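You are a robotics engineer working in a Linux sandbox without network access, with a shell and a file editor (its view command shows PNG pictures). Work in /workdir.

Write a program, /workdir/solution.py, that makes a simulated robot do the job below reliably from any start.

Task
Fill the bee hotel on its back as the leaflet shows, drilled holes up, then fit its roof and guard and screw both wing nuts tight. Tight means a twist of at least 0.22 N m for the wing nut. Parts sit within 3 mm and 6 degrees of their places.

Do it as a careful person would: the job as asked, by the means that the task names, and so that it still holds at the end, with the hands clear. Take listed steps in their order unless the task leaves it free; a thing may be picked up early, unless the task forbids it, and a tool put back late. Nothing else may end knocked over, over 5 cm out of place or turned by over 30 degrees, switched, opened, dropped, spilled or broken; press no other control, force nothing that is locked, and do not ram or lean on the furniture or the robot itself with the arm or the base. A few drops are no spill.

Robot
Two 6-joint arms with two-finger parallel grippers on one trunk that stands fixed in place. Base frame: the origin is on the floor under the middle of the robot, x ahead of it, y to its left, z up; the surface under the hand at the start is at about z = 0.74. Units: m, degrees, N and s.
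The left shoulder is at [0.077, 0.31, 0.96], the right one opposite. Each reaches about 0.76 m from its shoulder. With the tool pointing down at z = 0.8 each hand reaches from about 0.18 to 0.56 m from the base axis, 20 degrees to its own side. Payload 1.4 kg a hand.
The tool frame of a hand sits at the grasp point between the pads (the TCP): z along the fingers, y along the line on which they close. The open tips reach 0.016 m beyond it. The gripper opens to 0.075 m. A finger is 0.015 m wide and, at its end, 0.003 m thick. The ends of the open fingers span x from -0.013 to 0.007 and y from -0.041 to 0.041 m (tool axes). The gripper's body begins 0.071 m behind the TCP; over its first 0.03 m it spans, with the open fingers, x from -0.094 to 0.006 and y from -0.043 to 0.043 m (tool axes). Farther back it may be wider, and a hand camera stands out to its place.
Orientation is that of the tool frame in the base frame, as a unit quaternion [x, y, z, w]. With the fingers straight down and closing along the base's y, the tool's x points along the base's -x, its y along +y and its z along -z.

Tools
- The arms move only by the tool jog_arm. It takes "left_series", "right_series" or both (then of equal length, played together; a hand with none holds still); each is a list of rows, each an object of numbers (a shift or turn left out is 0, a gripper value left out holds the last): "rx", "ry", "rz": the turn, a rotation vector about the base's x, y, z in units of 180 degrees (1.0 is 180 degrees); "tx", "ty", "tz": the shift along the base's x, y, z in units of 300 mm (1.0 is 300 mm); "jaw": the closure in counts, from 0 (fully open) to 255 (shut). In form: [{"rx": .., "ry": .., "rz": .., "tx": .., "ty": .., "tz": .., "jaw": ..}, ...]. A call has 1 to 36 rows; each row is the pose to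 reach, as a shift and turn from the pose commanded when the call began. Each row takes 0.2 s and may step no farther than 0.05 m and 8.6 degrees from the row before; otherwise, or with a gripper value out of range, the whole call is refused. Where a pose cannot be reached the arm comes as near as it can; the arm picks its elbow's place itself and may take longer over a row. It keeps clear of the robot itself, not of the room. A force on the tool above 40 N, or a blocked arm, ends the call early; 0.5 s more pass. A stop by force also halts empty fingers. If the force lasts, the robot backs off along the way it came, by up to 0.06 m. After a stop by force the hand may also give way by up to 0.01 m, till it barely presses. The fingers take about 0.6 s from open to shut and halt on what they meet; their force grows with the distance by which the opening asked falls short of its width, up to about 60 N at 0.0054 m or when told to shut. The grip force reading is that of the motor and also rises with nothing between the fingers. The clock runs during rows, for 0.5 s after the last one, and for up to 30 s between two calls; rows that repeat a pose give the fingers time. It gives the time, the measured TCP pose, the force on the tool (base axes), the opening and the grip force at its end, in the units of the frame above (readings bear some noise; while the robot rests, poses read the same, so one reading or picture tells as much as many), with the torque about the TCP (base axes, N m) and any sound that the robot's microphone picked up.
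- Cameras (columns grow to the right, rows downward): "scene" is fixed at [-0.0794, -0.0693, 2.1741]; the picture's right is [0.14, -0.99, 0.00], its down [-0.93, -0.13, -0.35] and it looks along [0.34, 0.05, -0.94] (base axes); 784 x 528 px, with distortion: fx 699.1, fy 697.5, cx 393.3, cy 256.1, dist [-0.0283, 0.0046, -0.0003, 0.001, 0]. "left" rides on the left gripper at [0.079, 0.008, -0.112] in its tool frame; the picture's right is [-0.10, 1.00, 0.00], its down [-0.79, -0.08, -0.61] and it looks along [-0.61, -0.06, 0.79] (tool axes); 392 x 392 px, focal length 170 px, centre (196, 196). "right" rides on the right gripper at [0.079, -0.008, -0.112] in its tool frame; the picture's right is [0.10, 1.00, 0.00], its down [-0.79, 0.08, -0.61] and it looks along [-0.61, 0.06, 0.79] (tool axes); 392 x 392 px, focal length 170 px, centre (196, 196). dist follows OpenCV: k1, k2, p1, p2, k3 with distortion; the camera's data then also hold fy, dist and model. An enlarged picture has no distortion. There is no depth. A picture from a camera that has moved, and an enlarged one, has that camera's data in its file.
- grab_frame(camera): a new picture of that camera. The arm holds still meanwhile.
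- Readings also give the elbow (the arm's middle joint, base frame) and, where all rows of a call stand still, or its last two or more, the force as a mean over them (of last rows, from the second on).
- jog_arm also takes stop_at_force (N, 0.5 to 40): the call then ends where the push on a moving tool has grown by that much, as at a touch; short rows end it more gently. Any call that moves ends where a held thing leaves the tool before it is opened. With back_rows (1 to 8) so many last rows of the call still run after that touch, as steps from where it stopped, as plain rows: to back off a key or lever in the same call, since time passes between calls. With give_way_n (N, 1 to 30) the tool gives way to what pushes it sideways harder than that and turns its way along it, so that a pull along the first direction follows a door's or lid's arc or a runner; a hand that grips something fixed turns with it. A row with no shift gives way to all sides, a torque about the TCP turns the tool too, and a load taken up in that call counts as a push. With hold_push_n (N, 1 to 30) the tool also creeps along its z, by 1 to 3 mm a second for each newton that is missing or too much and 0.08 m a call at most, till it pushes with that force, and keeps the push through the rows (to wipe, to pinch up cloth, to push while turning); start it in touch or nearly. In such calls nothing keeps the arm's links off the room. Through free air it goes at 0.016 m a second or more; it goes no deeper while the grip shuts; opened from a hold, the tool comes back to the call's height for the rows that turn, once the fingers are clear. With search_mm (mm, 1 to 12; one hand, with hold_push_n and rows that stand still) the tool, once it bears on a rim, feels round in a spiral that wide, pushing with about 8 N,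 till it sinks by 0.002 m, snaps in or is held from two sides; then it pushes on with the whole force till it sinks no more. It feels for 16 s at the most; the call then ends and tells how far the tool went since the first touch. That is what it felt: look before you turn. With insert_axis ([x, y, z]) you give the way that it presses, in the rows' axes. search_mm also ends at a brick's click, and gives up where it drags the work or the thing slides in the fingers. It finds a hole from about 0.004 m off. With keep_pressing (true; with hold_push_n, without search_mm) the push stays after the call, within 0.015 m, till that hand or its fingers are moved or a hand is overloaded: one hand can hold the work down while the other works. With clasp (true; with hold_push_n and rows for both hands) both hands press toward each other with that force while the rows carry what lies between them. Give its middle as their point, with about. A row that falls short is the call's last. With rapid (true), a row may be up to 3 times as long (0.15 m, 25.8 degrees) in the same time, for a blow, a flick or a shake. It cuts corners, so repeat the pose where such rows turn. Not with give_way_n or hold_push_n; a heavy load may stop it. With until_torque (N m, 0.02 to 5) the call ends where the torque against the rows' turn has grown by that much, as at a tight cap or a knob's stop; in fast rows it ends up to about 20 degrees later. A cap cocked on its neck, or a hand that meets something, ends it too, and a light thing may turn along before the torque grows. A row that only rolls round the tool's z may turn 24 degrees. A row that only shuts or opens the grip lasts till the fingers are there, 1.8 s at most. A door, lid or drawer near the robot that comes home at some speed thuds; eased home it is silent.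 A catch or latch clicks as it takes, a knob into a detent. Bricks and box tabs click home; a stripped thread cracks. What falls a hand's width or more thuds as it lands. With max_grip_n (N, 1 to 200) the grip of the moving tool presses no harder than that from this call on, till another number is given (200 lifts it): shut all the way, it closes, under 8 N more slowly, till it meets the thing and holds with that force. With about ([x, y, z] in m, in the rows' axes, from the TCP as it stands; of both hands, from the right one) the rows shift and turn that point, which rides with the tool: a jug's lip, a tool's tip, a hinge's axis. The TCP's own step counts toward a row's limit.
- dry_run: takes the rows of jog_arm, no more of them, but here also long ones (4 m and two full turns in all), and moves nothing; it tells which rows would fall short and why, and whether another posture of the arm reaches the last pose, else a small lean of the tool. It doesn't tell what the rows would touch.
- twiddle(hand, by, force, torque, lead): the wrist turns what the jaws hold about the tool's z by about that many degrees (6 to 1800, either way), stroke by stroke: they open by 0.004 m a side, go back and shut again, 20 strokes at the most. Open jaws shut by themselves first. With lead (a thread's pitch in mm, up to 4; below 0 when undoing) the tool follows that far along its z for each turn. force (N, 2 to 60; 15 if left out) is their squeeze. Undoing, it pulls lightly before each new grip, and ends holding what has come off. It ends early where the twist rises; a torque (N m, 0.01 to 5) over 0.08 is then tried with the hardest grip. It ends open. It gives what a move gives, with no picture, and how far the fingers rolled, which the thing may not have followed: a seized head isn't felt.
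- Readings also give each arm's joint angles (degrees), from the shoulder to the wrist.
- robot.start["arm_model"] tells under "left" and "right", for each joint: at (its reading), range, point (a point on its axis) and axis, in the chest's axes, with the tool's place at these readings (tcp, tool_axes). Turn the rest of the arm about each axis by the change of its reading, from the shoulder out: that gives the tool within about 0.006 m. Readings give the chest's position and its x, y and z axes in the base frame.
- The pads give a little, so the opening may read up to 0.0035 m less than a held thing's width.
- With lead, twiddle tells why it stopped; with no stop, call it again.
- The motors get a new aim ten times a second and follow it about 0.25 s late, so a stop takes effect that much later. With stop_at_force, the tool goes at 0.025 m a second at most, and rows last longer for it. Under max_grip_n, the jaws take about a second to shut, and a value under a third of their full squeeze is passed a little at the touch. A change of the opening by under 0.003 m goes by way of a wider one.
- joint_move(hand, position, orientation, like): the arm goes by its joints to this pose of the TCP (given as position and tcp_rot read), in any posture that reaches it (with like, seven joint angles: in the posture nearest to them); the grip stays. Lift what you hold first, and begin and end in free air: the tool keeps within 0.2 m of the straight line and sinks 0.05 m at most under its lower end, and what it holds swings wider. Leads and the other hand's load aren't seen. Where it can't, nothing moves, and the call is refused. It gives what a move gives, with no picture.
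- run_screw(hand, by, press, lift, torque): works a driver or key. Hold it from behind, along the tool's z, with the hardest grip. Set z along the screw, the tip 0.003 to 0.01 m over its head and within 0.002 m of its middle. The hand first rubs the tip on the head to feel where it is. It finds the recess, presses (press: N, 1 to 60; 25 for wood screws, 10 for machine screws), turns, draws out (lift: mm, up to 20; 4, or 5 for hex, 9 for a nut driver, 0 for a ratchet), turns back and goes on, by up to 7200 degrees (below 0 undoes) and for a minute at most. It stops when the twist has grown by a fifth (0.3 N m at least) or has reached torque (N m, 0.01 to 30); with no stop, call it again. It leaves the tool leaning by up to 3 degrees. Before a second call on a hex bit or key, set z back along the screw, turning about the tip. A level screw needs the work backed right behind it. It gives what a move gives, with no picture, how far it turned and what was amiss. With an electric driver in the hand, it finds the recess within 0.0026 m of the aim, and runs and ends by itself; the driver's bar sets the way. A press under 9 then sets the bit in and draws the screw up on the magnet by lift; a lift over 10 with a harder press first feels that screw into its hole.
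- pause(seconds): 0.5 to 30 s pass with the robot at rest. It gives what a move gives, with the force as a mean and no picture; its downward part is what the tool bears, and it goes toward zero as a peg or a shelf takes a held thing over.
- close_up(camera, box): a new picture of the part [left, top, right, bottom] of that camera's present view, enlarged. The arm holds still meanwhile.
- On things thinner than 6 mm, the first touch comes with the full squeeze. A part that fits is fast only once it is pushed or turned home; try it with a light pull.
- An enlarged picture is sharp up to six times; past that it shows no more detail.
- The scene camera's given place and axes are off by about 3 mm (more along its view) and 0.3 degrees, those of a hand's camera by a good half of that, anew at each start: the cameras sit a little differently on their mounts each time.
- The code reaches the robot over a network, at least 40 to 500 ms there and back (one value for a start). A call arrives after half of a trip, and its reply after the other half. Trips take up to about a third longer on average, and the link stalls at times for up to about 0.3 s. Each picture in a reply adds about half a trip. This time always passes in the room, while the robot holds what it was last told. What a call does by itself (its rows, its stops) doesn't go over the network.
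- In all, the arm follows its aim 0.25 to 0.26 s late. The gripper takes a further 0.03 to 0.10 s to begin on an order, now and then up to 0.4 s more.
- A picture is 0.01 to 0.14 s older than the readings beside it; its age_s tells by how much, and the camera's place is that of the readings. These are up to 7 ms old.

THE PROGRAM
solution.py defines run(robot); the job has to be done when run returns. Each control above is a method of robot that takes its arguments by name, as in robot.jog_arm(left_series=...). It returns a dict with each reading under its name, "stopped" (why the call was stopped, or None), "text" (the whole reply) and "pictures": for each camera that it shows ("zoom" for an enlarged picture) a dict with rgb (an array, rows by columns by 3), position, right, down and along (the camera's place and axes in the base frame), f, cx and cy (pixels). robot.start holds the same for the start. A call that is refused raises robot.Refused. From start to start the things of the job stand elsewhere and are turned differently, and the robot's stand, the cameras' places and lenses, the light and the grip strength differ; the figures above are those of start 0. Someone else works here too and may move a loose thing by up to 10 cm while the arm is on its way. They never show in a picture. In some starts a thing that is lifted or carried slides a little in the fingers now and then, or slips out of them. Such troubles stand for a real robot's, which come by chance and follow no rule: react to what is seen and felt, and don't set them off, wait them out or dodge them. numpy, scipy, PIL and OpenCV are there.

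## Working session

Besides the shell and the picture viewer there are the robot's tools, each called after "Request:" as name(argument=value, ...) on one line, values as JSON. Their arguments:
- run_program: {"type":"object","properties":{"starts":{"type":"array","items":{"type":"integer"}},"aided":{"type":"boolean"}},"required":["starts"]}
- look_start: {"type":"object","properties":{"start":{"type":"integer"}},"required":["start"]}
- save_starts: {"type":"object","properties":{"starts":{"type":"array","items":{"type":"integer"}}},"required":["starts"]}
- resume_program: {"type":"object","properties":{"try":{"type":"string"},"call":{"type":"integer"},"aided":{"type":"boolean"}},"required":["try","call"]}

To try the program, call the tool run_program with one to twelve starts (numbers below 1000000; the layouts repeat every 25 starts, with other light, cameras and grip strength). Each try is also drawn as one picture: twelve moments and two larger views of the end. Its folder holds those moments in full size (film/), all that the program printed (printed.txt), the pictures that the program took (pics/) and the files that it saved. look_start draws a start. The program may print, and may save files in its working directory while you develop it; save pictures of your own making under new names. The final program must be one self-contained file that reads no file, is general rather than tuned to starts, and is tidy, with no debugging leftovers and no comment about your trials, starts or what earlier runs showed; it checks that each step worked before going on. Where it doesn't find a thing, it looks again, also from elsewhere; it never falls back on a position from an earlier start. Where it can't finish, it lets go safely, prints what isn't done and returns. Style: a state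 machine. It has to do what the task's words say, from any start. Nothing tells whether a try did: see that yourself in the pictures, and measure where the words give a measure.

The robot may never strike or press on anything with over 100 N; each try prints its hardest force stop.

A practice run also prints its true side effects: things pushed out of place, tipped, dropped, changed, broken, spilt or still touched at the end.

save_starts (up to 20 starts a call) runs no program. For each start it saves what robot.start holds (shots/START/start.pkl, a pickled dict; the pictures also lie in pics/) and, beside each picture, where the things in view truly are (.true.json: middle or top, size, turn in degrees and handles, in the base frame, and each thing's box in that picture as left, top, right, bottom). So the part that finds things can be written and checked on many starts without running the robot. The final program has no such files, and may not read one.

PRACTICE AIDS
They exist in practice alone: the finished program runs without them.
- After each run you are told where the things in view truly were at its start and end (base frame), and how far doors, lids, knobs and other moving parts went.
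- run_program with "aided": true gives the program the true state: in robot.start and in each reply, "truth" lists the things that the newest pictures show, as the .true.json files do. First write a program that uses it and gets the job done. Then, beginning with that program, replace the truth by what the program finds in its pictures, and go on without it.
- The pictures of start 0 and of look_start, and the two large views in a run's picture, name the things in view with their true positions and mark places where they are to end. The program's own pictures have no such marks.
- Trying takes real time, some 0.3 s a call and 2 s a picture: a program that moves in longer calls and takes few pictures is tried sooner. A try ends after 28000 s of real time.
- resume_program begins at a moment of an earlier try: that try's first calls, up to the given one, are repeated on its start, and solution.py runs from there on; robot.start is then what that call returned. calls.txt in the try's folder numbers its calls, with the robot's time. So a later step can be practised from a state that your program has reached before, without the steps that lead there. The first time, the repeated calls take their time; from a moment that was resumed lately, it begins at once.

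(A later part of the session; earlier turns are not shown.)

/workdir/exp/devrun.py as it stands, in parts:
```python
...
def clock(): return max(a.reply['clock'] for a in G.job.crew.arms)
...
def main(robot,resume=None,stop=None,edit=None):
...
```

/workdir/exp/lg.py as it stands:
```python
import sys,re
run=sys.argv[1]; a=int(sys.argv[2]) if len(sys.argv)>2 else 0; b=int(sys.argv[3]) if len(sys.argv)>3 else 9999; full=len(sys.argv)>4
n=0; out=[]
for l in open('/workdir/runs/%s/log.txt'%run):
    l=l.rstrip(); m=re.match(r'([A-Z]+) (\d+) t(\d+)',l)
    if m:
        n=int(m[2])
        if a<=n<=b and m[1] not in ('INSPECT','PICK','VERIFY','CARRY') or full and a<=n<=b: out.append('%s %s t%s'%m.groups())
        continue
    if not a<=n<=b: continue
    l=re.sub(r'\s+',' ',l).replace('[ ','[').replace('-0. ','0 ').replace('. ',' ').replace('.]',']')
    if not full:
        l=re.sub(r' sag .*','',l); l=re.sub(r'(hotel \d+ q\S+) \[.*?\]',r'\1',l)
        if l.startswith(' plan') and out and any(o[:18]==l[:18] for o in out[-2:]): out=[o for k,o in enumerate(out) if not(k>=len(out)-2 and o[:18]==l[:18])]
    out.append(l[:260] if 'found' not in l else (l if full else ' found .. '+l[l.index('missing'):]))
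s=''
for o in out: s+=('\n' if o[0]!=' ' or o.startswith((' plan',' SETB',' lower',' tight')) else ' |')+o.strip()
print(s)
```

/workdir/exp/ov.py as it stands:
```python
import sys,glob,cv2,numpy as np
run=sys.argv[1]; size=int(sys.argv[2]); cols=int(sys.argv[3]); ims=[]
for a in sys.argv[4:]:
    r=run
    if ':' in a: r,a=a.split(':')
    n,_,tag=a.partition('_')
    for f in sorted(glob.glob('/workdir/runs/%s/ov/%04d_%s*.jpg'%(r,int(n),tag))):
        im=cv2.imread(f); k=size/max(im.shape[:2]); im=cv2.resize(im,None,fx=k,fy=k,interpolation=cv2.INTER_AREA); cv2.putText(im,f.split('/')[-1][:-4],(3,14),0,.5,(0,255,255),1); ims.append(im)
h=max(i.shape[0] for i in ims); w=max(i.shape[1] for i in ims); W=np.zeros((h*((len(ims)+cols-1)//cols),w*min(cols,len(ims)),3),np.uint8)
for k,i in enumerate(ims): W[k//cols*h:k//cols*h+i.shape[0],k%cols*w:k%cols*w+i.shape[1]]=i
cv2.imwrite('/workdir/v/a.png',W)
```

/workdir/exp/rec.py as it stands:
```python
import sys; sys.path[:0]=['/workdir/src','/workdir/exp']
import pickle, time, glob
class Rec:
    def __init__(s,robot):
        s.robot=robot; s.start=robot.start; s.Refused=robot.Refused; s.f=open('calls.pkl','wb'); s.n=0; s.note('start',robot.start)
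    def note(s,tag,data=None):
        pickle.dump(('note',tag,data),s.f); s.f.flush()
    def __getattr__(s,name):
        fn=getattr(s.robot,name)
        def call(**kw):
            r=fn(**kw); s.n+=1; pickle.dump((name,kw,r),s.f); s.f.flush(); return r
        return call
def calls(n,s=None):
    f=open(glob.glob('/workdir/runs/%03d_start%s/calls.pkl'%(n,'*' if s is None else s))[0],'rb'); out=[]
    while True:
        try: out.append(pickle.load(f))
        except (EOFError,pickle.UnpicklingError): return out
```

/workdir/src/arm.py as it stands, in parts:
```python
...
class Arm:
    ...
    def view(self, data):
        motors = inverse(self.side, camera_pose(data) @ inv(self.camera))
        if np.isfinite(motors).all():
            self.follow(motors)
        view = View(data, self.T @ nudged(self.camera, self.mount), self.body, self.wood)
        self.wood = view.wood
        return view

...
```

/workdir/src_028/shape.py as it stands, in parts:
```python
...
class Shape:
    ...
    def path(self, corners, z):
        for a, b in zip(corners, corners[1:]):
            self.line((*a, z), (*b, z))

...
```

```bash
cd /workdir
rm -rf src_031; cp -r src src_031; cat > solution.py <<'E'
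import sys; sys.path[:0]=['/workdir/exp']
from devrun import *
def run(robot): main(robot, stop=lambda j:clock()>3000)
E
df -h /workdir | tail -1; du -sh runs; free -m | head -2
```

```text
/dev/vda        252G  8.6G   73G  11% /
6.5G	runs
               total        used        free      shared  buff/cache   available
Mem:            3984         341        3683          13         168        3643
```

Request:
run_program(starts=[12,13,14,15,16,17,18,19,20,21,22,23])

```text
start 12: the program ran to its end; ended at 1888 s after 953 calls; force stops 0; side effects: none; picture: runs/031_start12/film.png
truly, at the start (base frame, m): hotel case middle [0.481, -0.078, 0.787], turned 80.0 degrees; long divider middle [0.605, 0.24, 0.777], turned -90.0 degrees; short divider middle [0.55, 0.24, 0.777], turned -90.0 degrees; bamboo cane middle [0.457, 0.304, 0.777], turned 154.0 degrees; bamboo cane middle [0.405, 0.219, 0.777], turned 117.0 degrees; bamboo cane middle [0.472, 0.129, 0.777], turned 22.0 degrees; bamboo cane middle [0.529, 0.373, 0.769], turned 32.0 degrees; bamboo cane middle [0.447, 0.074, 0.777], turned -55.0 degrees; bamboo cane middle [0.417, -0.208, 0.769], turned 14.0 degrees; nesting tube middle [0.391, 0.079, 0.777], turned -98.0 degrees; nesting tube middle [0.311, 0.404, 0.769], turned 42.0 degrees; nesting tube middle [0.387, 0.411, 0.769], turned 176.0 degrees; nesting tube middle [0.619, -0.208, 0.769], turned -158.0 degrees; drilled block middle [0.699, 0.155, 0.769], turned -69.0 degrees; drilled block middle [0.594, 0.1, 0.777], turned -131.0 degrees; birch log middle [0.32, -0.184, 0.769], turned 104.0 degrees
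truly, at the end (base frame, m): hotel case middle [0.372, -0.052, 0.787], turned 90.0 degrees; long divider middle [0.377, -0.052, 0.781], turned -90.0 degrees; short divider middle [0.377, -0.052, 0.781], turned 180.0 degrees; bamboo cane middle [0.394, -0.109, 0.781], turned 112.0 degrees; bamboo cane middle [0.421, -0.067, 0.781], turned 103.0 degrees; bamboo cane middle [0.42, -0.088, 0.781], turned -11.0 degrees; bamboo cane middle [0.421, -0.11, 0.781], turned -8.0 degrees; bamboo cane middle [0.394, -0.089, 0.781], turned -70.0 degrees; bamboo cane middle [0.394, -0.067, 0.781], turned -6.0 degrees; nesting tube middle [0.331, -0.031, 0.781], turned -82.0 degrees; nesting tube middle [0.359, 0.001, 0.781], turned 10.0 degrees; nesting tube middle [0.332, 0.001, 0.781], turned 150.0 degrees; nesting tube middle [0.359, -0.032, 0.781], turned -138.0 degrees; drilled block middle [0.409, 0.001, 0.781], turned -90.0 degrees; drilled block middle [0.409, -0.033, 0.781], turned -90.0 degrees; birch log middle [0.345, -0.089, 0.781], turned 150.0 degrees
pick: the short divider can't be approached
The bee hotel is filled, and its roof, guard and nuts are on.

start 13: the program ran to its end; ended at 857 s after 448 calls; force stops 0; side effects: none; picture: runs/031_start13/film.png
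truly, at the start (base frame, m): hotel case middle [0.467, 0.002, 0.787], turned -90.0 degrees; long divider middle [0.605, 0.34, 0.777], turned -90.0 degrees; short divider middle [0.55, 0.34, 0.777], turned -90.0 degrees; bamboo cane middle [0.397, 0.115, 0.763], turned -54.0 degrees; bamboo cane middle [0.426, 0.464, 0.769], turned 21.0 degrees; bamboo cane middle [0.467, 0.178, 0.777], turned 179.0 degrees; bamboo cane middle [0.28, 0.453, 0.769], turned 41.0 degrees; bamboo cane middle [0.312, 0.514, 0.769], turned 101.0 degrees; bamboo cane middle [0.286, 0.255, 0.748], turned -92.0 degrees; nesting tube middle [0.519, 0.179, 0.777], turned 129.0 degrees; nesting tube middle [0.678, 0.319, 0.769], turned -34.0 degrees; nesting tube middle [0.407, 0.505, 0.769], turned 4.0 degrees; nesting tube middle [0.285, 0.347, 0.769], turned 176.0 degrees; drilled block middle [0.761, 0.27, 0.769], turned 37.0 degrees; drilled block middle [0.326, -0.017, 0.769], turned -32.0 degrees; birch log middle [0.594, 0.024, 0.769], turned -86.0 degrees
truly, at the end (base frame, m): hotel case middle [0.39, -0.003, 0.796], turned 120.0 degrees; long divider middle [0.356, 0.586, 0.769], turned 0.0 degrees; short divider middle [0.55, 0.34, 0.777], turned -90.0 degrees; bamboo cane middle [0.398, 0.111, 0.748], turned 0.0 degrees; bamboo cane middle [0.426, 0.464, 0.769], turned 21.0 degrees; bamboo cane middle [0.467, 0.178, 0.777], turned 179.0 degrees; bamboo cane middle [0.28, 0.453, 0.769], turned 41.0 degrees; bamboo cane middle [0.312, 0.514, 0.769], turned 101.0 degrees; bamboo cane middle [0.286, 0.255, 0.748], turned -92.0 degrees; nesting tube middle [0.519, 0.179, 0.777], turned 129.0 degrees; nesting tube middle [0.678, 0.319, 0.769], turned -34.0 degrees; nesting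 tube middle [0.407, 0.505, 0.769], turned 4.0 degrees; nesting tube middle [0.285, 0.347, 0.769], turned 176.0 degrees; drilled block middle [0.761, 0.27, 0.769], turned 37.0 degrees; drilled block middle [0.384, -0.502, 0.769], turned -90.0 degrees; birch log middle [0.594, 0.024, 0.769], turned -86.0 degrees
Not done: 1 x long divider, 1 x short divider, 6 x bamboo cane, 4 x nesting tube, 2 x drilled block, 1 x birch log, 1 x roof, 1 x guard, 2 x wing nut.

start 14: the program ran to its end; ended at 1995 s after 970 calls; force stops 0; side effects: none; picture: runs/031_start14/film.png
truly, at the start (base frame, m): hotel case middle [0.476, -0.055, 0.787], turned -90.0 degrees; long divider middle [0.605, 0.29, 0.777], turned -90.0 degrees; short divider middle [0.55, 0.29, 0.777], turned -90.0 degrees; bamboo cane middle [0.369, 0.123, 0.777], turned 64.0 degrees; bamboo cane middle [0.438, 0.061, 0.748], turned -178.0 degrees; bamboo cane middle [0.474, 0.065, 0.769], turned 86.0 degrees; bamboo cane middle [0.279, 0.202, 0.769], turned 98.0 degrees; bamboo cane middle [0.298, 0.38, 0.769], turned 122.0 degrees; bamboo cane middle [0.362, -0.018, 0.769], turned 29.0 degrees; nesting tube middle [0.531, 0.075, 0.769], turned 28.0 degrees; nesting tube middle [0.359, 0.029, 0.769], turned 150.0 degrees; nesting tube middle [0.507, 0.361, 0.777], turned 19.0 degrees; nesting tube middle [0.588, 0.022, 0.769], turned 13.0 degrees; drilled block middle [0.522, 0.133, 0.777], turned -106.0 degrees; drilled block middle [0.396, 0.4, 0.775], turned -167.0 degrees; birch log middle [0.384, 0.199, 0.777], turned 76.0 degrees
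truly, at the end (base frame, m): hotel case middle [0.361, -0.07, 0.787], turned 0.0 degrees; long divider middle [0.361, -0.074, 0.781], turned 0.0 degrees; short divider middle [0.36, -0.075, 0.781], turned -90.0 degrees; bamboo cane middle [0.324, -0.091, 0.781], turned 49.0 degrees; bamboo cane middle [0.303, -0.119, 0.781], turned -8.0 degrees; bamboo cane middle [0.324, -0.118, 0.781], turned 71.0 degrees; bamboo cane middle [0.345, -0.119, 0.781], turned -171.0 degrees; bamboo cane middle [0.303, -0.092, 0.781], turned 104.0 degrees; bamboo cane middle [0.345, -0.092, 0.781], turned -24.0 degrees; nesting tube middle [0.413, -0.057, 0.781], turned 74.0 degrees; nesting tube middle [0.413, -0.03, 0.781], turned 165.0 degrees; nesting tube middle [0.381, -0.03, 0.781], turned -5.0 degrees; nesting tube middle [0.381, -0.058, 0.781], turned 14.0 degrees; drilled block middle [0.379, -0.105, 0.781], turned 180.0 degrees; drilled block middle [0.413, -0.105, 0.781], turned 0.0 degrees; birch log middle [0.323, -0.043, 0.781], turned 62.0 degrees
carry: the roof did not go in
The bee hotel is filled, and its roof, guard and nuts are on.

start 15: the program ran to its end; ended at 2274 s after 1117 calls; force stops 0; side effects: none; picture: runs/031_start15/film.png
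truly, at the start (base frame, m): hotel case middle [0.442, -0.119, 0.787], turned -100.0 degrees; long divider middle [0.555, 0.24, 0.777], turned -90.0 degrees; short divider middle [0.5, 0.24, 0.777], turned -90.0 degrees; bamboo cane middle [0.313, 0.077, 0.777], turned 36.0 degrees; bamboo cane middle [0.5, 0.126, 0.777], turned 24.0 degrees; bamboo cane middle [0.537, 0.009, 0.769], turned -39.0 degrees; bamboo cane middle [0.264, 0.003, 0.769], turned -31.0 degrees; bamboo cane middle [0.447, 0.403, 0.769], turned 92.0 degrees; bamboo cane middle [0.485, 0.01, 0.769], turned 3.0 degrees; nesting tube middle [0.573, 0.134, 0.777], turned 132.0 degrees; nesting tube middle [0.697, 0.25, 0.769], turned -122.0 degrees; nesting tube middle [0.625, 0.211, 0.751], turned 88.0 degrees; nesting tube middle [0.273, 0.391, 0.769], turned -47.0 degrees; drilled block middle [0.546, 0.393, 0.769], turned 172.0 degrees; drilled block middle [0.292, -0.054, 0.769], turned -115.0 degrees; birch log middle [0.374, 0.053, 0.777], turned -111.0 degrees
truly, at the end (base frame, m): hotel case middle [0.361, -0.078, 0.787], turned -150.0 degrees; long divider middle [0.358, -0.074, 0.781], turned -150.0 degrees; short divider middle [0.359, -0.074, 0.781], turned -60.0 degrees; bamboo cane middle [0.401, -0.029, 0.781], turned -22.0 degrees; bamboo cane middle [0.351, -0.028, 0.781], turned -7.0 degrees; bamboo cane middle [0.387, -0.006, 0.781], turned -52.0 degrees; bamboo cane middle [0.363, -0.051, 0.781], turned -62.0 degrees; bamboo cane middle [0.367, -0.017, 0.781], turned -66.0 degrees; nesting tube middle [0.336, -0.139, 0.781], turned 46.0 degrees; nesting tube middle [0.323, -0.116, 0.781], turned -69.0 degrees; nesting tube middle [0.303, -0.101, 0.822], turned -97.0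 degrees; nesting tube middle [0.363, -0.123, 0.781], turned -44.0 degrees; drilled block middle [0.546, 0.393, 0.769], turned 172.0 degrees; drilled block middle [0.285, -0.617, 0.769], turned -120.0 degrees; birch log middle [0.398, 0.06, 0.777], turned -66.0 degrees; gable roof middle [0.549, -0.462, 0.791], turned 70.0 degrees
carry: the nesting tube did not go in
carry: the nesting tube did not go in
carry: the nesting tube did not go in
carry: the nesting tube did not go in
pick: the fingers missed the nesting tube
pick: the fingers missed the nesting tube
Not done: 2 x nesting tube, 2 x drilled block, 1 x birch log, 1 x roof, 1 x guard, 2 x wing nut.

start 16: the program ran to its end; ended at 2027 s after 1049 calls; force stops 0; side effects: none; picture: runs/031_start16/film.png
truly, at the start (base frame, m): hotel case middle [0.471, -0.151, 0.787], turned -117.0 degrees; long divider middle [0.555, 0.19, 0.777], turned -90.0 degrees; short divider middle [0.5, 0.19, 0.777], turned -90.0 degrees; bamboo cane middle [0.358, 0.367, 0.769], turned -43.0 degrees; bamboo cane middle [0.65, 0.149, 0.769], turned 6.0 degrees; bamboo cane middle [0.539, 0.025, 0.777], turned -170.0 degrees; bamboo cane middle [0.234, 0.262, 0.769], turned 105.0 degrees; bamboo cane middle [0.383, 0.108, 0.777], turned 68.0 degrees; bamboo cane middle [0.27, 0.029, 0.777], turned -124.0 degrees; nesting tube middle [0.406, 0.016, 0.777], turned -85.0 degrees; nesting tube middle [0.444, 0.165, 0.777], turned -93.0 degrees; nesting tube middle [0.454, 0.034, 0.777], turned -167.0 degrees; nesting tube middle [0.271, -0.088, 0.769], turned -168.0 degrees; drilled block middle [0.266, 0.347, 0.769], turned -92.0 degrees; drilled block middle [0.416, 0.319, 0.773], turned -34.0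 degrees; birch log middle [0.603, 0.123, 0.774], turned 88.0 degrees
truly, at the end (base frame, m): hotel case middle [0.325, -0.102, 0.787], turned 180.0 degrees; long divider middle [0.325, -0.097, 0.781], turned 0.0 degrees; short divider middle [0.325, -0.097, 0.781], turned -90.0 degrees; bamboo cane middle [0.34, -0.053, 0.781], turned -53.0 degrees; bamboo cane middle [0.384, -0.053, 0.781], turned -40.0 degrees; bamboo cane middle [0.362, -0.053, 0.781], turned -171.0 degrees; bamboo cane middle [0.383, -0.08, 0.781], turned 174.0 degrees; bamboo cane middle [0.362, -0.08, 0.781], turned 140.0 degrees; bamboo cane middle [0.341, -0.08, 0.781], turned -141.0 degrees; nesting tube middle [0.305, -0.141, 0.781], turned -54.0 degrees; nesting tube middle [0.305, -0.114, 0.781], turned -32.0 degrees; nesting tube middle [0.272, -0.114, 0.781], turned -153.0 degrees; nesting tube middle [0.272, -0.141, 0.781], turned -166.0 degrees; drilled block middle [0.306, -0.066, 0.781], turned 179.0 degrees; drilled block middle [0.273, -0.067, 0.781], turned -180.0 degrees; birch log middle [0.361, -0.127, 0.781], turned 32.0 degrees
carry: the short divider did not go in
carry: the drilled block left the fingers
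pick: the birch log left the fingers
carry: the roof left the fingers
carry: the guard did not go in
The bee hotel is filled, and its roof, guard and nuts are on.

start 17: the program ran to its end; ended at 3069 s after 1455 calls; force stops 0; side effects: none; picture: runs/031_start17/film.png
truly, at the start (base frame, m): hotel case middle [0.526, 0.005, 0.787], turned -87.0 degrees; long divider middle [0.655, 0.34, 0.777], turned -90.0 degrees; short divider middle [0.6, 0.34, 0.777], turned -90.0 degrees; bamboo cane middle [0.528, 0.506, 0.769], turned 65.0 degrees; bamboo cane middle [0.379, 0.0, 0.769], turned -132.0 degrees; bamboo cane middle [0.403, 0.066, 0.769], turned 12.0 degrees; bamboo cane middle [0.445, 0.17, 0.777], turned -72.0 degrees; bamboo cane middle [0.532, 0.438, 0.777], turned -24.0 degrees; bamboo cane middle [0.516, 0.148, 0.777], turned -180.0 degrees; nesting tube middle [0.513, 0.392, 0.777], turned -1.0 degrees; nesting tube middle [0.529, 0.21, 0.777], turned 54.0 degrees; nesting tube middle [0.334, 0.392, 0.769], turned -14.0 degrees; nesting tube middle [0.449, 0.291, 0.777], turned 47.0 degrees; drilled block middle [0.36, 0.467, 0.769], turned -156.0 degrees; drilled block middle [0.618, 0.199, 0.777], turned -45.0 degrees; birch log middle [0.383, 0.281, 0.777], turned -80.0 degrees
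truly, at the end (base frame, m): hotel case middle [0.405, 0.003, 0.787], turned -95.0 degrees; long divider middle [0.401, 0.003, 0.781], turned 85.0 degrees; short divider middle [0.4, 0.003, 0.781], turned 175.0 degrees; bamboo cane middle [0.361, 0.065, 0.781], turned 79.0 degrees; bamboo cane middle [0.384, 0.02, 0.781], turned -148.0 degrees; bamboo cane middle [0.388, 0.062, 0.781], turned 106.0 degrees; bamboo cane middle [0.386, 0.042, 0.781], turned -101.0 degrees; bamboo cane middle [0.359, 0.043, 0.781], turned -29.0 degrees; bamboo cane middle [0.357, 0.023, 0.781], turned -133.0 degrees; nesting tube middle [0.416, -0.018, 0.781], turned -55.0 degrees; nesting tube middle [0.414, -0.051, 0.781], turned 2.0 degrees; nesting tube middle [0.44, -0.054, 0.781], turned -50.0 degrees; nesting tube middle [0.443, -0.021, 0.781], turned 19.0 degrees; drilled block middle [0.368, -0.013, 0.781], turned 85.0 degrees; drilled block middle [0.365, -0.049, 0.781], turned -95.0 degrees; birch log middle [0.434, 0.039, 0.781], turned -129.0 degrees
carry: the way is out of reach
carry: the roof did not go in
carry: the roof did not go in
carry: the wing nut left the fingers
carry: the wing nut left the fingers
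stopped

start 18: the program ran to its end; ended at 1995 s after 991 calls; force stops 0; side effects: none; picture: runs/031_start18/film.png
truly, at the start (base frame, m): hotel case middle [0.425, -0.055, 0.787], turned -90.0 degrees; long divider middle [0.555, 0.29, 0.777], turned -90.0 degrees; short divider middle [0.5, 0.29, 0.777], turned -90.0 degrees; bamboo cane middle [0.425, 0.369, 0.777], turned 144.0 degrees; bamboo cane middle [0.291, 0.413, 0.769], turned -136.0 degrees; bamboo cane middle [0.418, 0.063, 0.769], turned 116.0 degrees; bamboo cane middle [0.383, 0.437, 0.769], turned 71.0 degrees; bamboo cane middle [0.583, 0.241, 0.777], turned 154.0 degrees; bamboo cane middle [0.534, 0.0, 0.769], turned -135.0 degrees; nesting tube middle [0.74, 0.273, 0.769], turned -148.0 degrees; nesting tube middle [0.301, 0.023, 0.769], turned 43.0 degrees; nesting tube middle [0.309, 0.275, 0.777], turned -68.0 degrees; nesting tube middle [0.629, 0.325, 0.769], turned 175.0 degrees; drilled block middle [0.244, 0.361, 0.769], turned -170.0 degrees; drilled block middle [0.282, 0.478, 0.769], turned -179.0 degrees; birch log middle [0.498, 0.153, 0.777], turned 44.0 degrees
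truly, at the end (base frame, m): hotel case middle [0.313, -0.09, 0.787], turned -90.0 degrees; long divider middle [0.309, -0.09, 0.781], turned 90.0 degrees; short divider middle [0.309, -0.09, 0.781], turned -180.0 degrees; bamboo cane middle [0.291, -0.054, 0.781], turned 113.0 degrees; bamboo cane middle [0.264, -0.075, 0.781], turned -121.0 degrees; bamboo cane middle [0.291, -0.033, 0.781], turned 55.0 degrees; bamboo cane middle [0.291, -0.075, 0.781], turned 40.0 degrees; bamboo cane middle [0.264, -0.053, 0.781], turned 53.0 degrees; bamboo cane middle [0.264, -0.033, 0.781], turned -82.0 degrees; nesting tube middle [0.326, -0.11, 0.781], turned -94.0 degrees; nesting tube middle [0.353, -0.143, 0.781], turned 12.0 degrees; nesting tube middle [0.353, -0.11, 0.781], turned -8.0 degrees; nesting tube middle [0.327, -0.142, 0.781], turned 120.0 degrees; drilled block middle [0.279, -0.143, 0.781], turned 90.0 degrees; drilled block middle [0.277, -0.109, 0.781], turned 90.0 degrees; birch log middle [0.339, -0.054, 0.781], turned 29.0 degrees
pick: the guard left the fingers
The bee hotel is filled, and its roof, guard and nuts are on.

start 19: the program ran to its end; ended at 1830 s after 939 calls; force stops 0; side effects: none; picture: runs/031_start19/film.png
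truly, at the start (base frame, m): hotel case middle [0.46, 0.051, 0.787], turned -8.0 degrees; long divider middle [0.555, 0.39, 0.777], turned -90.0 degrees; short divider middle [0.5, 0.39, 0.777], turned -90.0 degrees; bamboo cane middle [0.39, 0.4, 0.777], turned -92.0 degrees; bamboo cane middle [0.436, 0.18, 0.769], turned -60.0 degrees; bamboo cane middle [0.285, 0.547, 0.769], turned -126.0 degrees; bamboo cane middle [0.477, 0.176, 0.769], turned -41.0 degrees; bamboo cane middle [0.456, 0.544, 0.769], turned -86.0 degrees; bamboo cane middle [0.269, 0.226, 0.777], turned -33.0 degrees; nesting tube middle [0.234, 0.427, 0.769], turned 121.0 degrees; nesting tube middle [0.251, 0.031, 0.769], turned -84.0 degrees; nesting tube middle [0.632, 0.444, 0.751], turned 93.0 degrees; nesting tube middle [0.357, 0.154, 0.751], turned -6.0 degrees; drilled block middle [0.654, 0.322, 0.769], turned 136.0 degrees; drilled block middle [0.558, 0.264, 0.777], turned -74.0 degrees; birch log middle [0.272, 0.335, 0.777], turned -51.0 degrees
truly, at the end (base frame, m): hotel case middle [0.381, 0.041, 0.787], turned 90.0 degrees; long divider middle [0.385, 0.041, 0.781], turned 90.0 degrees; short divider middle [0.385, 0.041, 0.781], turned -180.0 degrees; bamboo cane middle [0.403, 0.005, 0.781], turned -84.0 degrees; bamboo cane middle [0.43, -0.017, 0.781], turned 39.0 degrees; bamboo cane middle [0.402, 0.026, 0.781], turned -155.0 degrees; bamboo cane middle [0.43, 0.005, 0.781], turned -7.0 degrees; bamboo cane middle [0.43, 0.026, 0.781], turned -113.0 degrees; bamboo cane middle [0.403, -0.016, 0.781], turned -3.0 degrees; nesting tube middle [0.34, 0.093, 0.781], turned 91.0 degrees; nesting tube middle [0.34, 0.062, 0.781], turned -37.0 degrees; nesting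 tube middle [0.368, 0.061, 0.781], turned 67.0 degrees; nesting tube middle [0.368, 0.093, 0.781], turned -68.0 degrees; drilled block middle [0.416, 0.096, 0.781], turned 91.0 degrees; drilled block middle [0.416, 0.06, 0.781], turned -90.0 degrees; birch log middle [0.354, 0.004, 0.781], turned -84.0 degrees
The bee hotel is filled, and its roof, guard and nuts are on.

start 20: the program ran to its end; ended at 2450 s after 1123 calls; force stops 0; side effects: none; picture: runs/031_start20/film.png
truly, at the start (base frame, m): hotel case middle [0.425, 0.045, 0.787], turned -90.0 degrees; long divider middle [0.555, 0.39, 0.777], turned -90.0 degrees; short divider middle [0.5, 0.39, 0.777], turned -90.0 degrees; bamboo cane middle [0.471, 0.159, 0.769], turned 4.0 degrees; bamboo cane middle [0.277, 0.246, 0.777], turned 8.0 degrees; bamboo cane middle [0.431, 0.16, 0.748], turned 1.0 degrees; bamboo cane middle [0.233, 0.336, 0.769], turned -112.0 degrees; bamboo cane middle [0.236, 0.304, 0.748], turned 88.0 degrees; bamboo cane middle [0.538, 0.18, 0.769], turned -55.0 degrees; nesting tube middle [0.581, 0.271, 0.777], turned -171.0 degrees; nesting tube middle [0.254, 0.162, 0.769], turned 35.0 degrees; nesting tube middle [0.498, 0.282, 0.777], turned 165.0 degrees; nesting tube middle [0.369, 0.163, 0.769], turned -89.0 degrees; drilled block middle [0.397, 0.578, 0.769], turned -39.0 degrees; drilled block middle [0.454, 0.355, 0.777], turned -128.0 degrees; birch log middle [0.265, 0.065, 0.769], turned -63.0 degrees
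truly, at the end (base frame, m): hotel case middle [0.425, 0.045, 0.787], turned -90.0 degrees; long divider middle [0.555, 0.39, 0.777], turned -90.0 degrees; short divider middle [0.5, 0.39, 0.777], turned -90.0 degrees; bamboo cane middle [0.471, 0.159, 0.769], turned 4.0 degrees; bamboo cane middle [0.277, 0.246, 0.777], turned 8.0 degrees; bamboo cane middle [0.431, 0.16, 0.748], turned 1.0 degrees; bamboo cane middle [0.233, 0.336, 0.769], turned -112.0 degrees; bamboo cane middle [0.236, 0.304, 0.748], turned 88.0 degrees; bamboo cane middle [0.538, 0.18, 0.769], turned -55.0 degrees; nesting tube middle [0.576, 0.275, 0.777], turned -156.0 degrees; nesting tube middle [0.254, 0.162, 0.769], turned 35.0 degrees; nesting tube middle [0.498, 0.282, 0.777], turned 165.0 degrees; nesting tube middle [0.369, 0.163, 0.769], turned -89.0 degrees; drilled block middle [0.397, 0.578, 0.769], turned -39.0 degrees; drilled block middle [0.454, 0.355, 0.777], turned -128.0 degrees; birch log middle [0.265, 0.065, 0.769], turned -63.0 degrees
pick: the fingers missed the long divider
pick: the fingers missed the long divider
pick: the fingers missed the long divider
pick: the fingers missed the long divider
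pick: the fingers missed the long divider
pick: the fingers missed the long divider
pick: the fingers missed the long divider
pick: the fingers missed the long divider
Not done: 1 x long divider, 1 x short divider, 6 x bamboo cane, 4 x nesting tube, 2 x drilled block, 1 x birch log, 1 x roof, 1 x guard, 2 x wing nut.

start 21: the program ran to its end; ended at 1894 s after 969 calls; force stops 0; side effects: none; picture: runs/031_start21/film.png
truly, at the start (base frame, m): hotel case middle [0.476, -0.055, 0.787], turned -90.0 degrees; long divider middle [0.605, 0.29, 0.777], turned -90.0 degrees; short divider middle [0.55, 0.29, 0.777], turned -90.0 degrees; bamboo cane middle [0.475, 0.476, 0.769], turned -133.0 degrees; bamboo cane middle [0.645, 0.327, 0.769], turned 158.0 degrees; bamboo cane middle [0.39, 0.339, 0.777], turned 39.0 degrees; bamboo cane middle [0.64, 0.053, 0.769], turned 61.0 degrees; bamboo cane middle [0.345, -0.133, 0.769], turned 126.0 degrees; bamboo cane middle [0.492, 0.131, 0.777], turned 26.0 degrees; nesting tube middle [0.286, 0.179, 0.769], turned 149.0 degrees; nesting tube middle [0.521, 0.387, 0.777], turned 109.0 degrees; nesting tube middle [0.362, -0.067, 0.769], turned 50.0 degrees; nesting tube middle [0.314, 0.02, 0.769], turned -24.0 degrees; drilled block middle [0.3, 0.438, 0.769], turned 5.0 degrees; drilled block middle [0.357, 0.487, 0.769], turned -5.0 degrees; birch log middle [0.447, 0.271, 0.777], turned -74.0 degrees
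truly, at the end (base frame, m): hotel case middle [0.388, -0.036, 0.787], turned 120.0 degrees; long divider middle [0.392, -0.034, 0.781], turned 120.0 degrees; short divider middle [0.392, -0.034, 0.781], turned -150.0 degrees; bamboo cane middle [0.425, -0.056, 0.781], turned -114.0 degrees; bamboo cane middle [0.448, -0.044, 0.781], turned 127.0 degrees; bamboo cane middle [0.414, -0.038, 0.781], turned 82.0 degrees; bamboo cane middle [0.459, -0.061, 0.781], turned 110.0 degrees; bamboo cane middle [0.438, -0.024, 0.781], turned 142.0 degrees; bamboo cane middle [0.435, -0.075, 0.781], turned -173.0 degrees; nesting tube middle [0.326, -0.01, 0.781], turned 134.0 degrees; nesting tube middle [0.366, -0.024, 0.781], turned 83.0 degrees; nesting tube middle [0.343, -0.038, 0.781], turned -14.0 degrees; nesting tube middle [0.351, 0.004, 0.781], turned -38.0 degrees; drilled block middle [0.392, 0.028, 0.781], turned -61.0 degrees; drilled block middle [0.41, -0.001, 0.781], turned -60.0 degrees; birch log middle [0.385, -0.08, 0.781], turned -14.0 degrees
The bee hotel is filled, and its roof, guard and nuts are on.

start 22: the program ran to its end; ended at 2257 s after 932 calls; force stops 0; side effects: none; picture: runs/031_start22/film.png
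truly, at the start (base frame, m): hotel case middle [0.444, -0.017, 0.787], turned 6.0 degrees; long divider middle [0.555, 0.34, 0.777], turned -90.0 degrees; short divider middle [0.5, 0.34, 0.777], turned -90.0 degrees; bamboo cane middle [0.414, 0.492, 0.769], turned -155.0 degrees; bamboo cane middle [0.551, 0.47, 0.748], turned -9.0 degrees; bamboo cane middle [0.463, 0.16, 0.777], turned 42.0 degrees; bamboo cane middle [0.288, -0.052, 0.769], turned 8.0 degrees; bamboo cane middle [0.352, 0.398, 0.777], turned 63.0 degrees; bamboo cane middle [0.276, -0.101, 0.769], turned -100.0 degrees; nesting tube middle [0.352, 0.513, 0.769], turned 73.0 degrees; nesting tube middle [0.359, 0.174, 0.777], turned -68.0 degrees; nesting tube middle [0.275, 0.03, 0.769], turned 2.0 degrees; nesting tube middle [0.559, 0.142, 0.777], turned -16.0 degrees; drilled block middle [0.62, 0.333, 0.769], turned -88.0 degrees; drilled block middle [0.241, 0.181, 0.773], turned -55.0 degrees; birch log middle [0.437, 0.255, 0.777], turned -90.0 degrees
truly, at the end (base frame, m): hotel case middle [0.401, 0.019, 0.787], turned 90.0 degrees; long divider middle [0.406, 0.019, 0.781], turned -90.0 degrees; short divider middle [0.406, 0.018, 0.781], turned 180.0 degrees; bamboo cane middle [0.423, -0.039, 0.781], turned 130.0 degrees; bamboo cane middle [0.45, -0.039, 0.781], turned -39.0 degrees; bamboo cane middle [0.451, -0.017, 0.781], turned 68.0 degrees; bamboo cane middle [0.423, -0.018, 0.781], turned 56.0 degrees; bamboo cane middle [0.449, 0.004, 0.781], turned 124.0 degrees; bamboo cane middle [0.423, 0.003, 0.781], turned -101.0 degrees; nesting tube middle [0.36, 0.071, 0.781], turned 44.0 degrees; nesting tube middle [0.361, 0.04, 0.781], turned -53.0 degrees; nesting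 tube middle [0.388, 0.071, 0.781], turned 1.0 degrees; nesting tube middle [0.388, 0.039, 0.781], turned -3.0 degrees; drilled block middle [0.436, 0.072, 0.781], turned -89.0 degrees; drilled block middle [0.438, 0.039, 0.781], turned -90.0 degrees; birch log middle [0.374, -0.016, 0.781], turned -105.0 degrees
The bee hotel is filled, and its roof, guard and nuts are on.

start 23: the program ran to its end; ended at 2355 s after 1081 calls; force stops 0; side effects: none; picture: runs/031_start23/film.png
truly, at the start (base frame, m): hotel case middle [0.399, -0.115, 0.787], turned -176.0 degrees; long divider middle [0.555, 0.24, 0.777], turned -90.0 degrees; short divider middle [0.5, 0.24, 0.777], turned -90.0 degrees; bamboo cane middle [0.483, 0.418, 0.769], turned 47.0 degrees; bamboo cane middle [0.722, 0.191, 0.769], turned 159.0 degrees; bamboo cane middle [0.267, 0.094, 0.777], turned 92.0 degrees; bamboo cane middle [0.254, -0.092, 0.769], turned -112.0 degrees; bamboo cane middle [0.277, -0.018, 0.769], turned 127.0 degrees; bamboo cane middle [0.25, 0.159, 0.769], turned -22.0 degrees; nesting tube middle [0.574, 0.061, 0.777], turned -67.0 degrees; nesting tube middle [0.538, 0.124, 0.777], turned 70.0 degrees; nesting tube middle [0.455, -0.001, 0.751], turned -2.0 degrees; nesting tube middle [0.647, 0.178, 0.769], turned -64.0 degrees; drilled block middle [0.421, 0.324, 0.777], turned 104.0 degrees; drilled block middle [0.331, 0.363, 0.773], turned 1.0 degrees; birch log middle [0.376, 0.051, 0.777], turned 128.0 degrees
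truly, at the end (base frame, m): hotel case middle [0.36, -0.111, 0.787], turned -120.0 degrees; long divider middle [0.357, -0.109, 0.781], turned -121.0 degrees; short divider middle [0.357, -0.109, 0.781], turned -31.0 degrees; bamboo cane middle [0.326, -0.073, 0.781], turned -4.0 degrees; bamboo cane middle [0.347, -0.036, 0.781], turned 125.0 degrees; bamboo cane middle [0.349, -0.087, 0.781], turned 69.0 degrees; bamboo cane middle [0.337, -0.055, 0.781], turned -171.0 degrees; bamboo cane middle [0.36, -0.069, 0.781], turned 97.0 degrees; bamboo cane middle [0.371, -0.05, 0.781], turned 8.0 degrees; nesting tube middle [0.385, -0.149, 0.781], turned -81.0 degrees; nesting tube middle [0.368, -0.176, 0.781], turned 40.0 degrees; nesting tube middle [0.361, -0.136, 0.781], turned 36.0 degrees; nesting tube middle [0.345, -0.163, 0.781], turned -110.0 degrees; drilled block middle [0.319, -0.109, 0.781], turned 59.0 degrees; drilled block middle [0.304, -0.14, 0.781], turned -121.0 degrees; birch log middle [0.402, -0.094, 0.781], turned 82.0 degrees
pick: right hand out of reach, approached as far as the arm can
The bee hotel is filled, and its roof, guard and nuts are on.
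```

```bash
cd /workdir
python exp/lg.py 031_start13 0 2000 | cut -c1-330 | head -60
```

```text
START 0 t0
CALIBRATE 2 t4 |calib [1.2 0.6 0.7 0.7 1.2 1.4 0.8 0.7 0.7 0.4 0.8 1.8] ('left', array([-0.5, -0.1, 0.5, -0.5, -0.9, -2.3]), array([-0.1, -1.4, 0.9])) ('right', array([-0.5, 0.3, -0.2, 1.9, 0.8, 0.2]), array([6.9, 3.6, -0.8]))
SURVEY 31 t80 |again 120 q0.91 66 [0.2 0 -0.5 0.1 0 0 ] |found .. missing {'bamboo cane': 1} 30s |found .. missing {'bamboo cane': 1} 1s |found .. missing {'bamboo cane': 1} 1s |found .. missing {'bamboo cane': 1} 1s
CHOOSE 139 t244 |again 143 q0.88 2 [0.9 1.5 0.3 0.1 0 -0.4]
plan r drilled block (0.328 -0.015 0.769) yaw 147 tilt 0 r0.39 lean 10 skew 0 gap 51 -> spot (0.33 -0.59) yaw -135 tilt 0 lean 10 cost 9.2 0.4s |glance 146 q0.88 [-1.1 -0.3 0.4 0.3 0 0.3] |grasp 149 [1 0 2.6 -0.2 -0.2 -0.1] gap 28.3 of 28.8 |load q0.73 [0.3 0.1 0.5 -0.2 0.7 -0.1]
CHOOSE 156 t282 |again 162 q0.93 3 [0 -0.8 -0.1 0 0 0 ]
plan r case (0.470 0.001 0.787) yaw -90 tilt 0 r0.51 lean 0 skew 0 gap 38 -> spot (0.39 0.01) yaw 120 tilt 0 lean 0 cost 24.3 0.2s |glance 166 q0.91 [-0.6 1.9 1.3 0.2 0.1 0.2] |grasp 170 [2.6 0.2 4.1 0.3 -0.4 -0.3] gap 15.8 of 15.7 |load q0.88 [-0.4 0.6 0.5 -0.2 -0.2 -0.2]
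CHOOSE 179 t337 |again 184 q0.91 2 [0.5 -0.3 0.1 0.1 0.1 0 ]
plan l long divider (0.606 0.342 0.776) yaw 90 tilt 0 r0.55 lean 7 skew 7 gap 30 -> place lean 0 cost 4.6 0.0s |glance 187 q0.88 [-2 0.9 -0.3 -0.2 0.3 0.1] |grasp 191 [-0.4 -1.1 0.6 0.2 0 0 ] gap 6.9 of 7.8 |hotel 193 q0.43 |again 199 q0.82 3 [5.4 -6.7 10.1 5 3.1 0.2] |hotel 193 q0.43 load q0.85 [0.1 -0.5 0 -0.4 -0.2 0 ]
CHOOSE 206 t397 |again 210 q0.88 2 [2 -1.1 0.5 0.6 0.6 -0.4]
plan l long divider (0.356 0.586 0.770) yaw -0 tilt 1 r0.41 lean 9 skew 0 gap 30 -> place lean 4 cost 0.9 0.0s |glance 213 q0.79 [1.1 -0.7 -0.5 0.2 -0.3 0.4] |grasp 216 [-0.6 -0.2 0.4 0 0.2 0 ] gap 7.1 of 7.8 |hotel 218 q0.46 |again 224 q0.84 3 [-0.4 -0.1 0.3 0 0 0 ] |hotel 226 q0.45 |again 232 q0.83 3 [-0.2 0 0.1 0 0 0 ] |hotel
FINISH 440 t840 |hotel 434 q0.48 load q0.82 [1.8 -0.5 0.2 -0.3 0.2 -0.3]
END 448 t857
```

```bash
cd /workdir; python exp/lg.py 031_start20 0 330 | cut -c1-400 | head -40
```

```text
START 0 t0
CALIBRATE 2 t3 |calib [1.2 1.1 1.1 1 1.6 1.7 1.1 1 0.6 0.7 1.7 1.3] ('left', array([0 , 0 , 0.6, -0.2, 1.2, 1.5]), array([1.7, -0.2, 2.4])) ('right', array([-0.1, 0.5, -0.1, 3.5, 0.6, -0.4]), array([14.5, 0.2, -1.3]))
SURVEY 31 t77 |again 120 q0.88 66 [-0.7 -0.5 -0.4 -0.1 0.2 0 ] |found .. missing {'long divider': 1, 'bamboo cane': 6, 'nesting tube': 4, 'drilled block': 2} 43s |found .. missing {'long divider': 1, 'bamboo cane': 6, 'nesting tube': 4, 'drilled block': 2} 11s |found .. missing {'long divider': 1, 'bamboo cane': 6, 'nesting tube': 4, 'drilled block': 2} 5s |found .. missing {'long divider': 1, 'ba
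CHOOSE 211 t461
plan NONE
SURVEY 211 t461 |again 300 q0.86 66 [-0.8 0.3 -0.5 0.1 0.2 0 ] |found .. missing {'bamboo cane': 6, 'nesting tube': 4, 'drilled block': 1} 49s |found .. missing {'bamboo cane': 6, 'nesting tube': 4} 5s |found .. missing {'bamboo cane': 6, 'nesting tube': 4} 2s |found .. missing {'bamboo cane': 6, 'nesting tube': 4} 4s |found .. missing {'bamboo cane': 6, 'nesting tube': 4} 3s |found .. missing {'b
```

```bash
cd /workdir; grep -m3 found runs/031_start20/log.txt | cut -c1-900; grep -m1 found runs/031_start13/log.txt | cut -c1-1200; ls runs/031_start20/ov | head -5; python exp/ov.py 031_start13 330 3 120_plan 162_again0 193_hotel 199_again0 199_again1 199_again2; cp v/a.png v/b.png; python exp/ov.py 031_start20 950 1 120_plan
```

```text
    found tray(0.421 -0.251 t0 q0.52), leaflet(0.846 -0.393 t0 q0.61), board(0.649 -0.730 t0 q0.26), guard(0.384 -0.174 t2 q0.77), roof(0.626 -0.277 t9 q0.84), log(0.264 0.065 t0 q0.86), nut(0.378 -0.429 t2 q0.83), nut(0.376 -0.329 t0 q0.82), divider(0.210 -0.525 t3 q0.58) missing {'long divider': 1, 'bamboo cane': 6, 'nesting tube': 4, 'drilled block': 2} 43s
    found  missing {'long divider': 1, 'bamboo cane': 6, 'nesting tube': 4, 'drilled block': 2} 11s
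    found  missing {'long divider': 1, 'bamboo cane': 6, 'nesting tube': 4, 'drilled block': 2} 5s
    found tray(0.474 0.290 t0 q0.60), leaflet(0.763 0.002 t0 q0.90), board(0.475 -0.299 t0 q0.59), guard(0.416 -0.199 t5 q0.93), roof(0.674 -0.315 t11 q0.72), cane(0.310 0.516 t0 q0.94), cane(0.468 0.179 t0 q0.93), tube(0.406 0.507 t0 q0.92), block(0.327 -0.017 t0 q0.92), nut(0.578 -0.170 t0 q0.91), tube(0.679 0.321 t0 q0.91), tube(0.285 0.348 t0 q0.91), divider(0.550 0.342 t0 q0.91), cane(0.425 0.466 t0 q0.90), divider(0.606 0.342 t0 q0.89), cane(0.284 0.257 t90 q0.89), log(0.596 0.025 t0 q0.88), tube(0.521 0.181 t0 q0.83), cane(0.279 0.455 t0 q0.82), block(0.762 0.271 t0 q0.81), nut(0.495 -0.446 t0 q0.80) missing {'bamboo cane': 1} 30s
0120_plan.jpg
0127_plan.jpg
0133_plan.jpg
0139_plan.jpg
0145_plan.jpg
```

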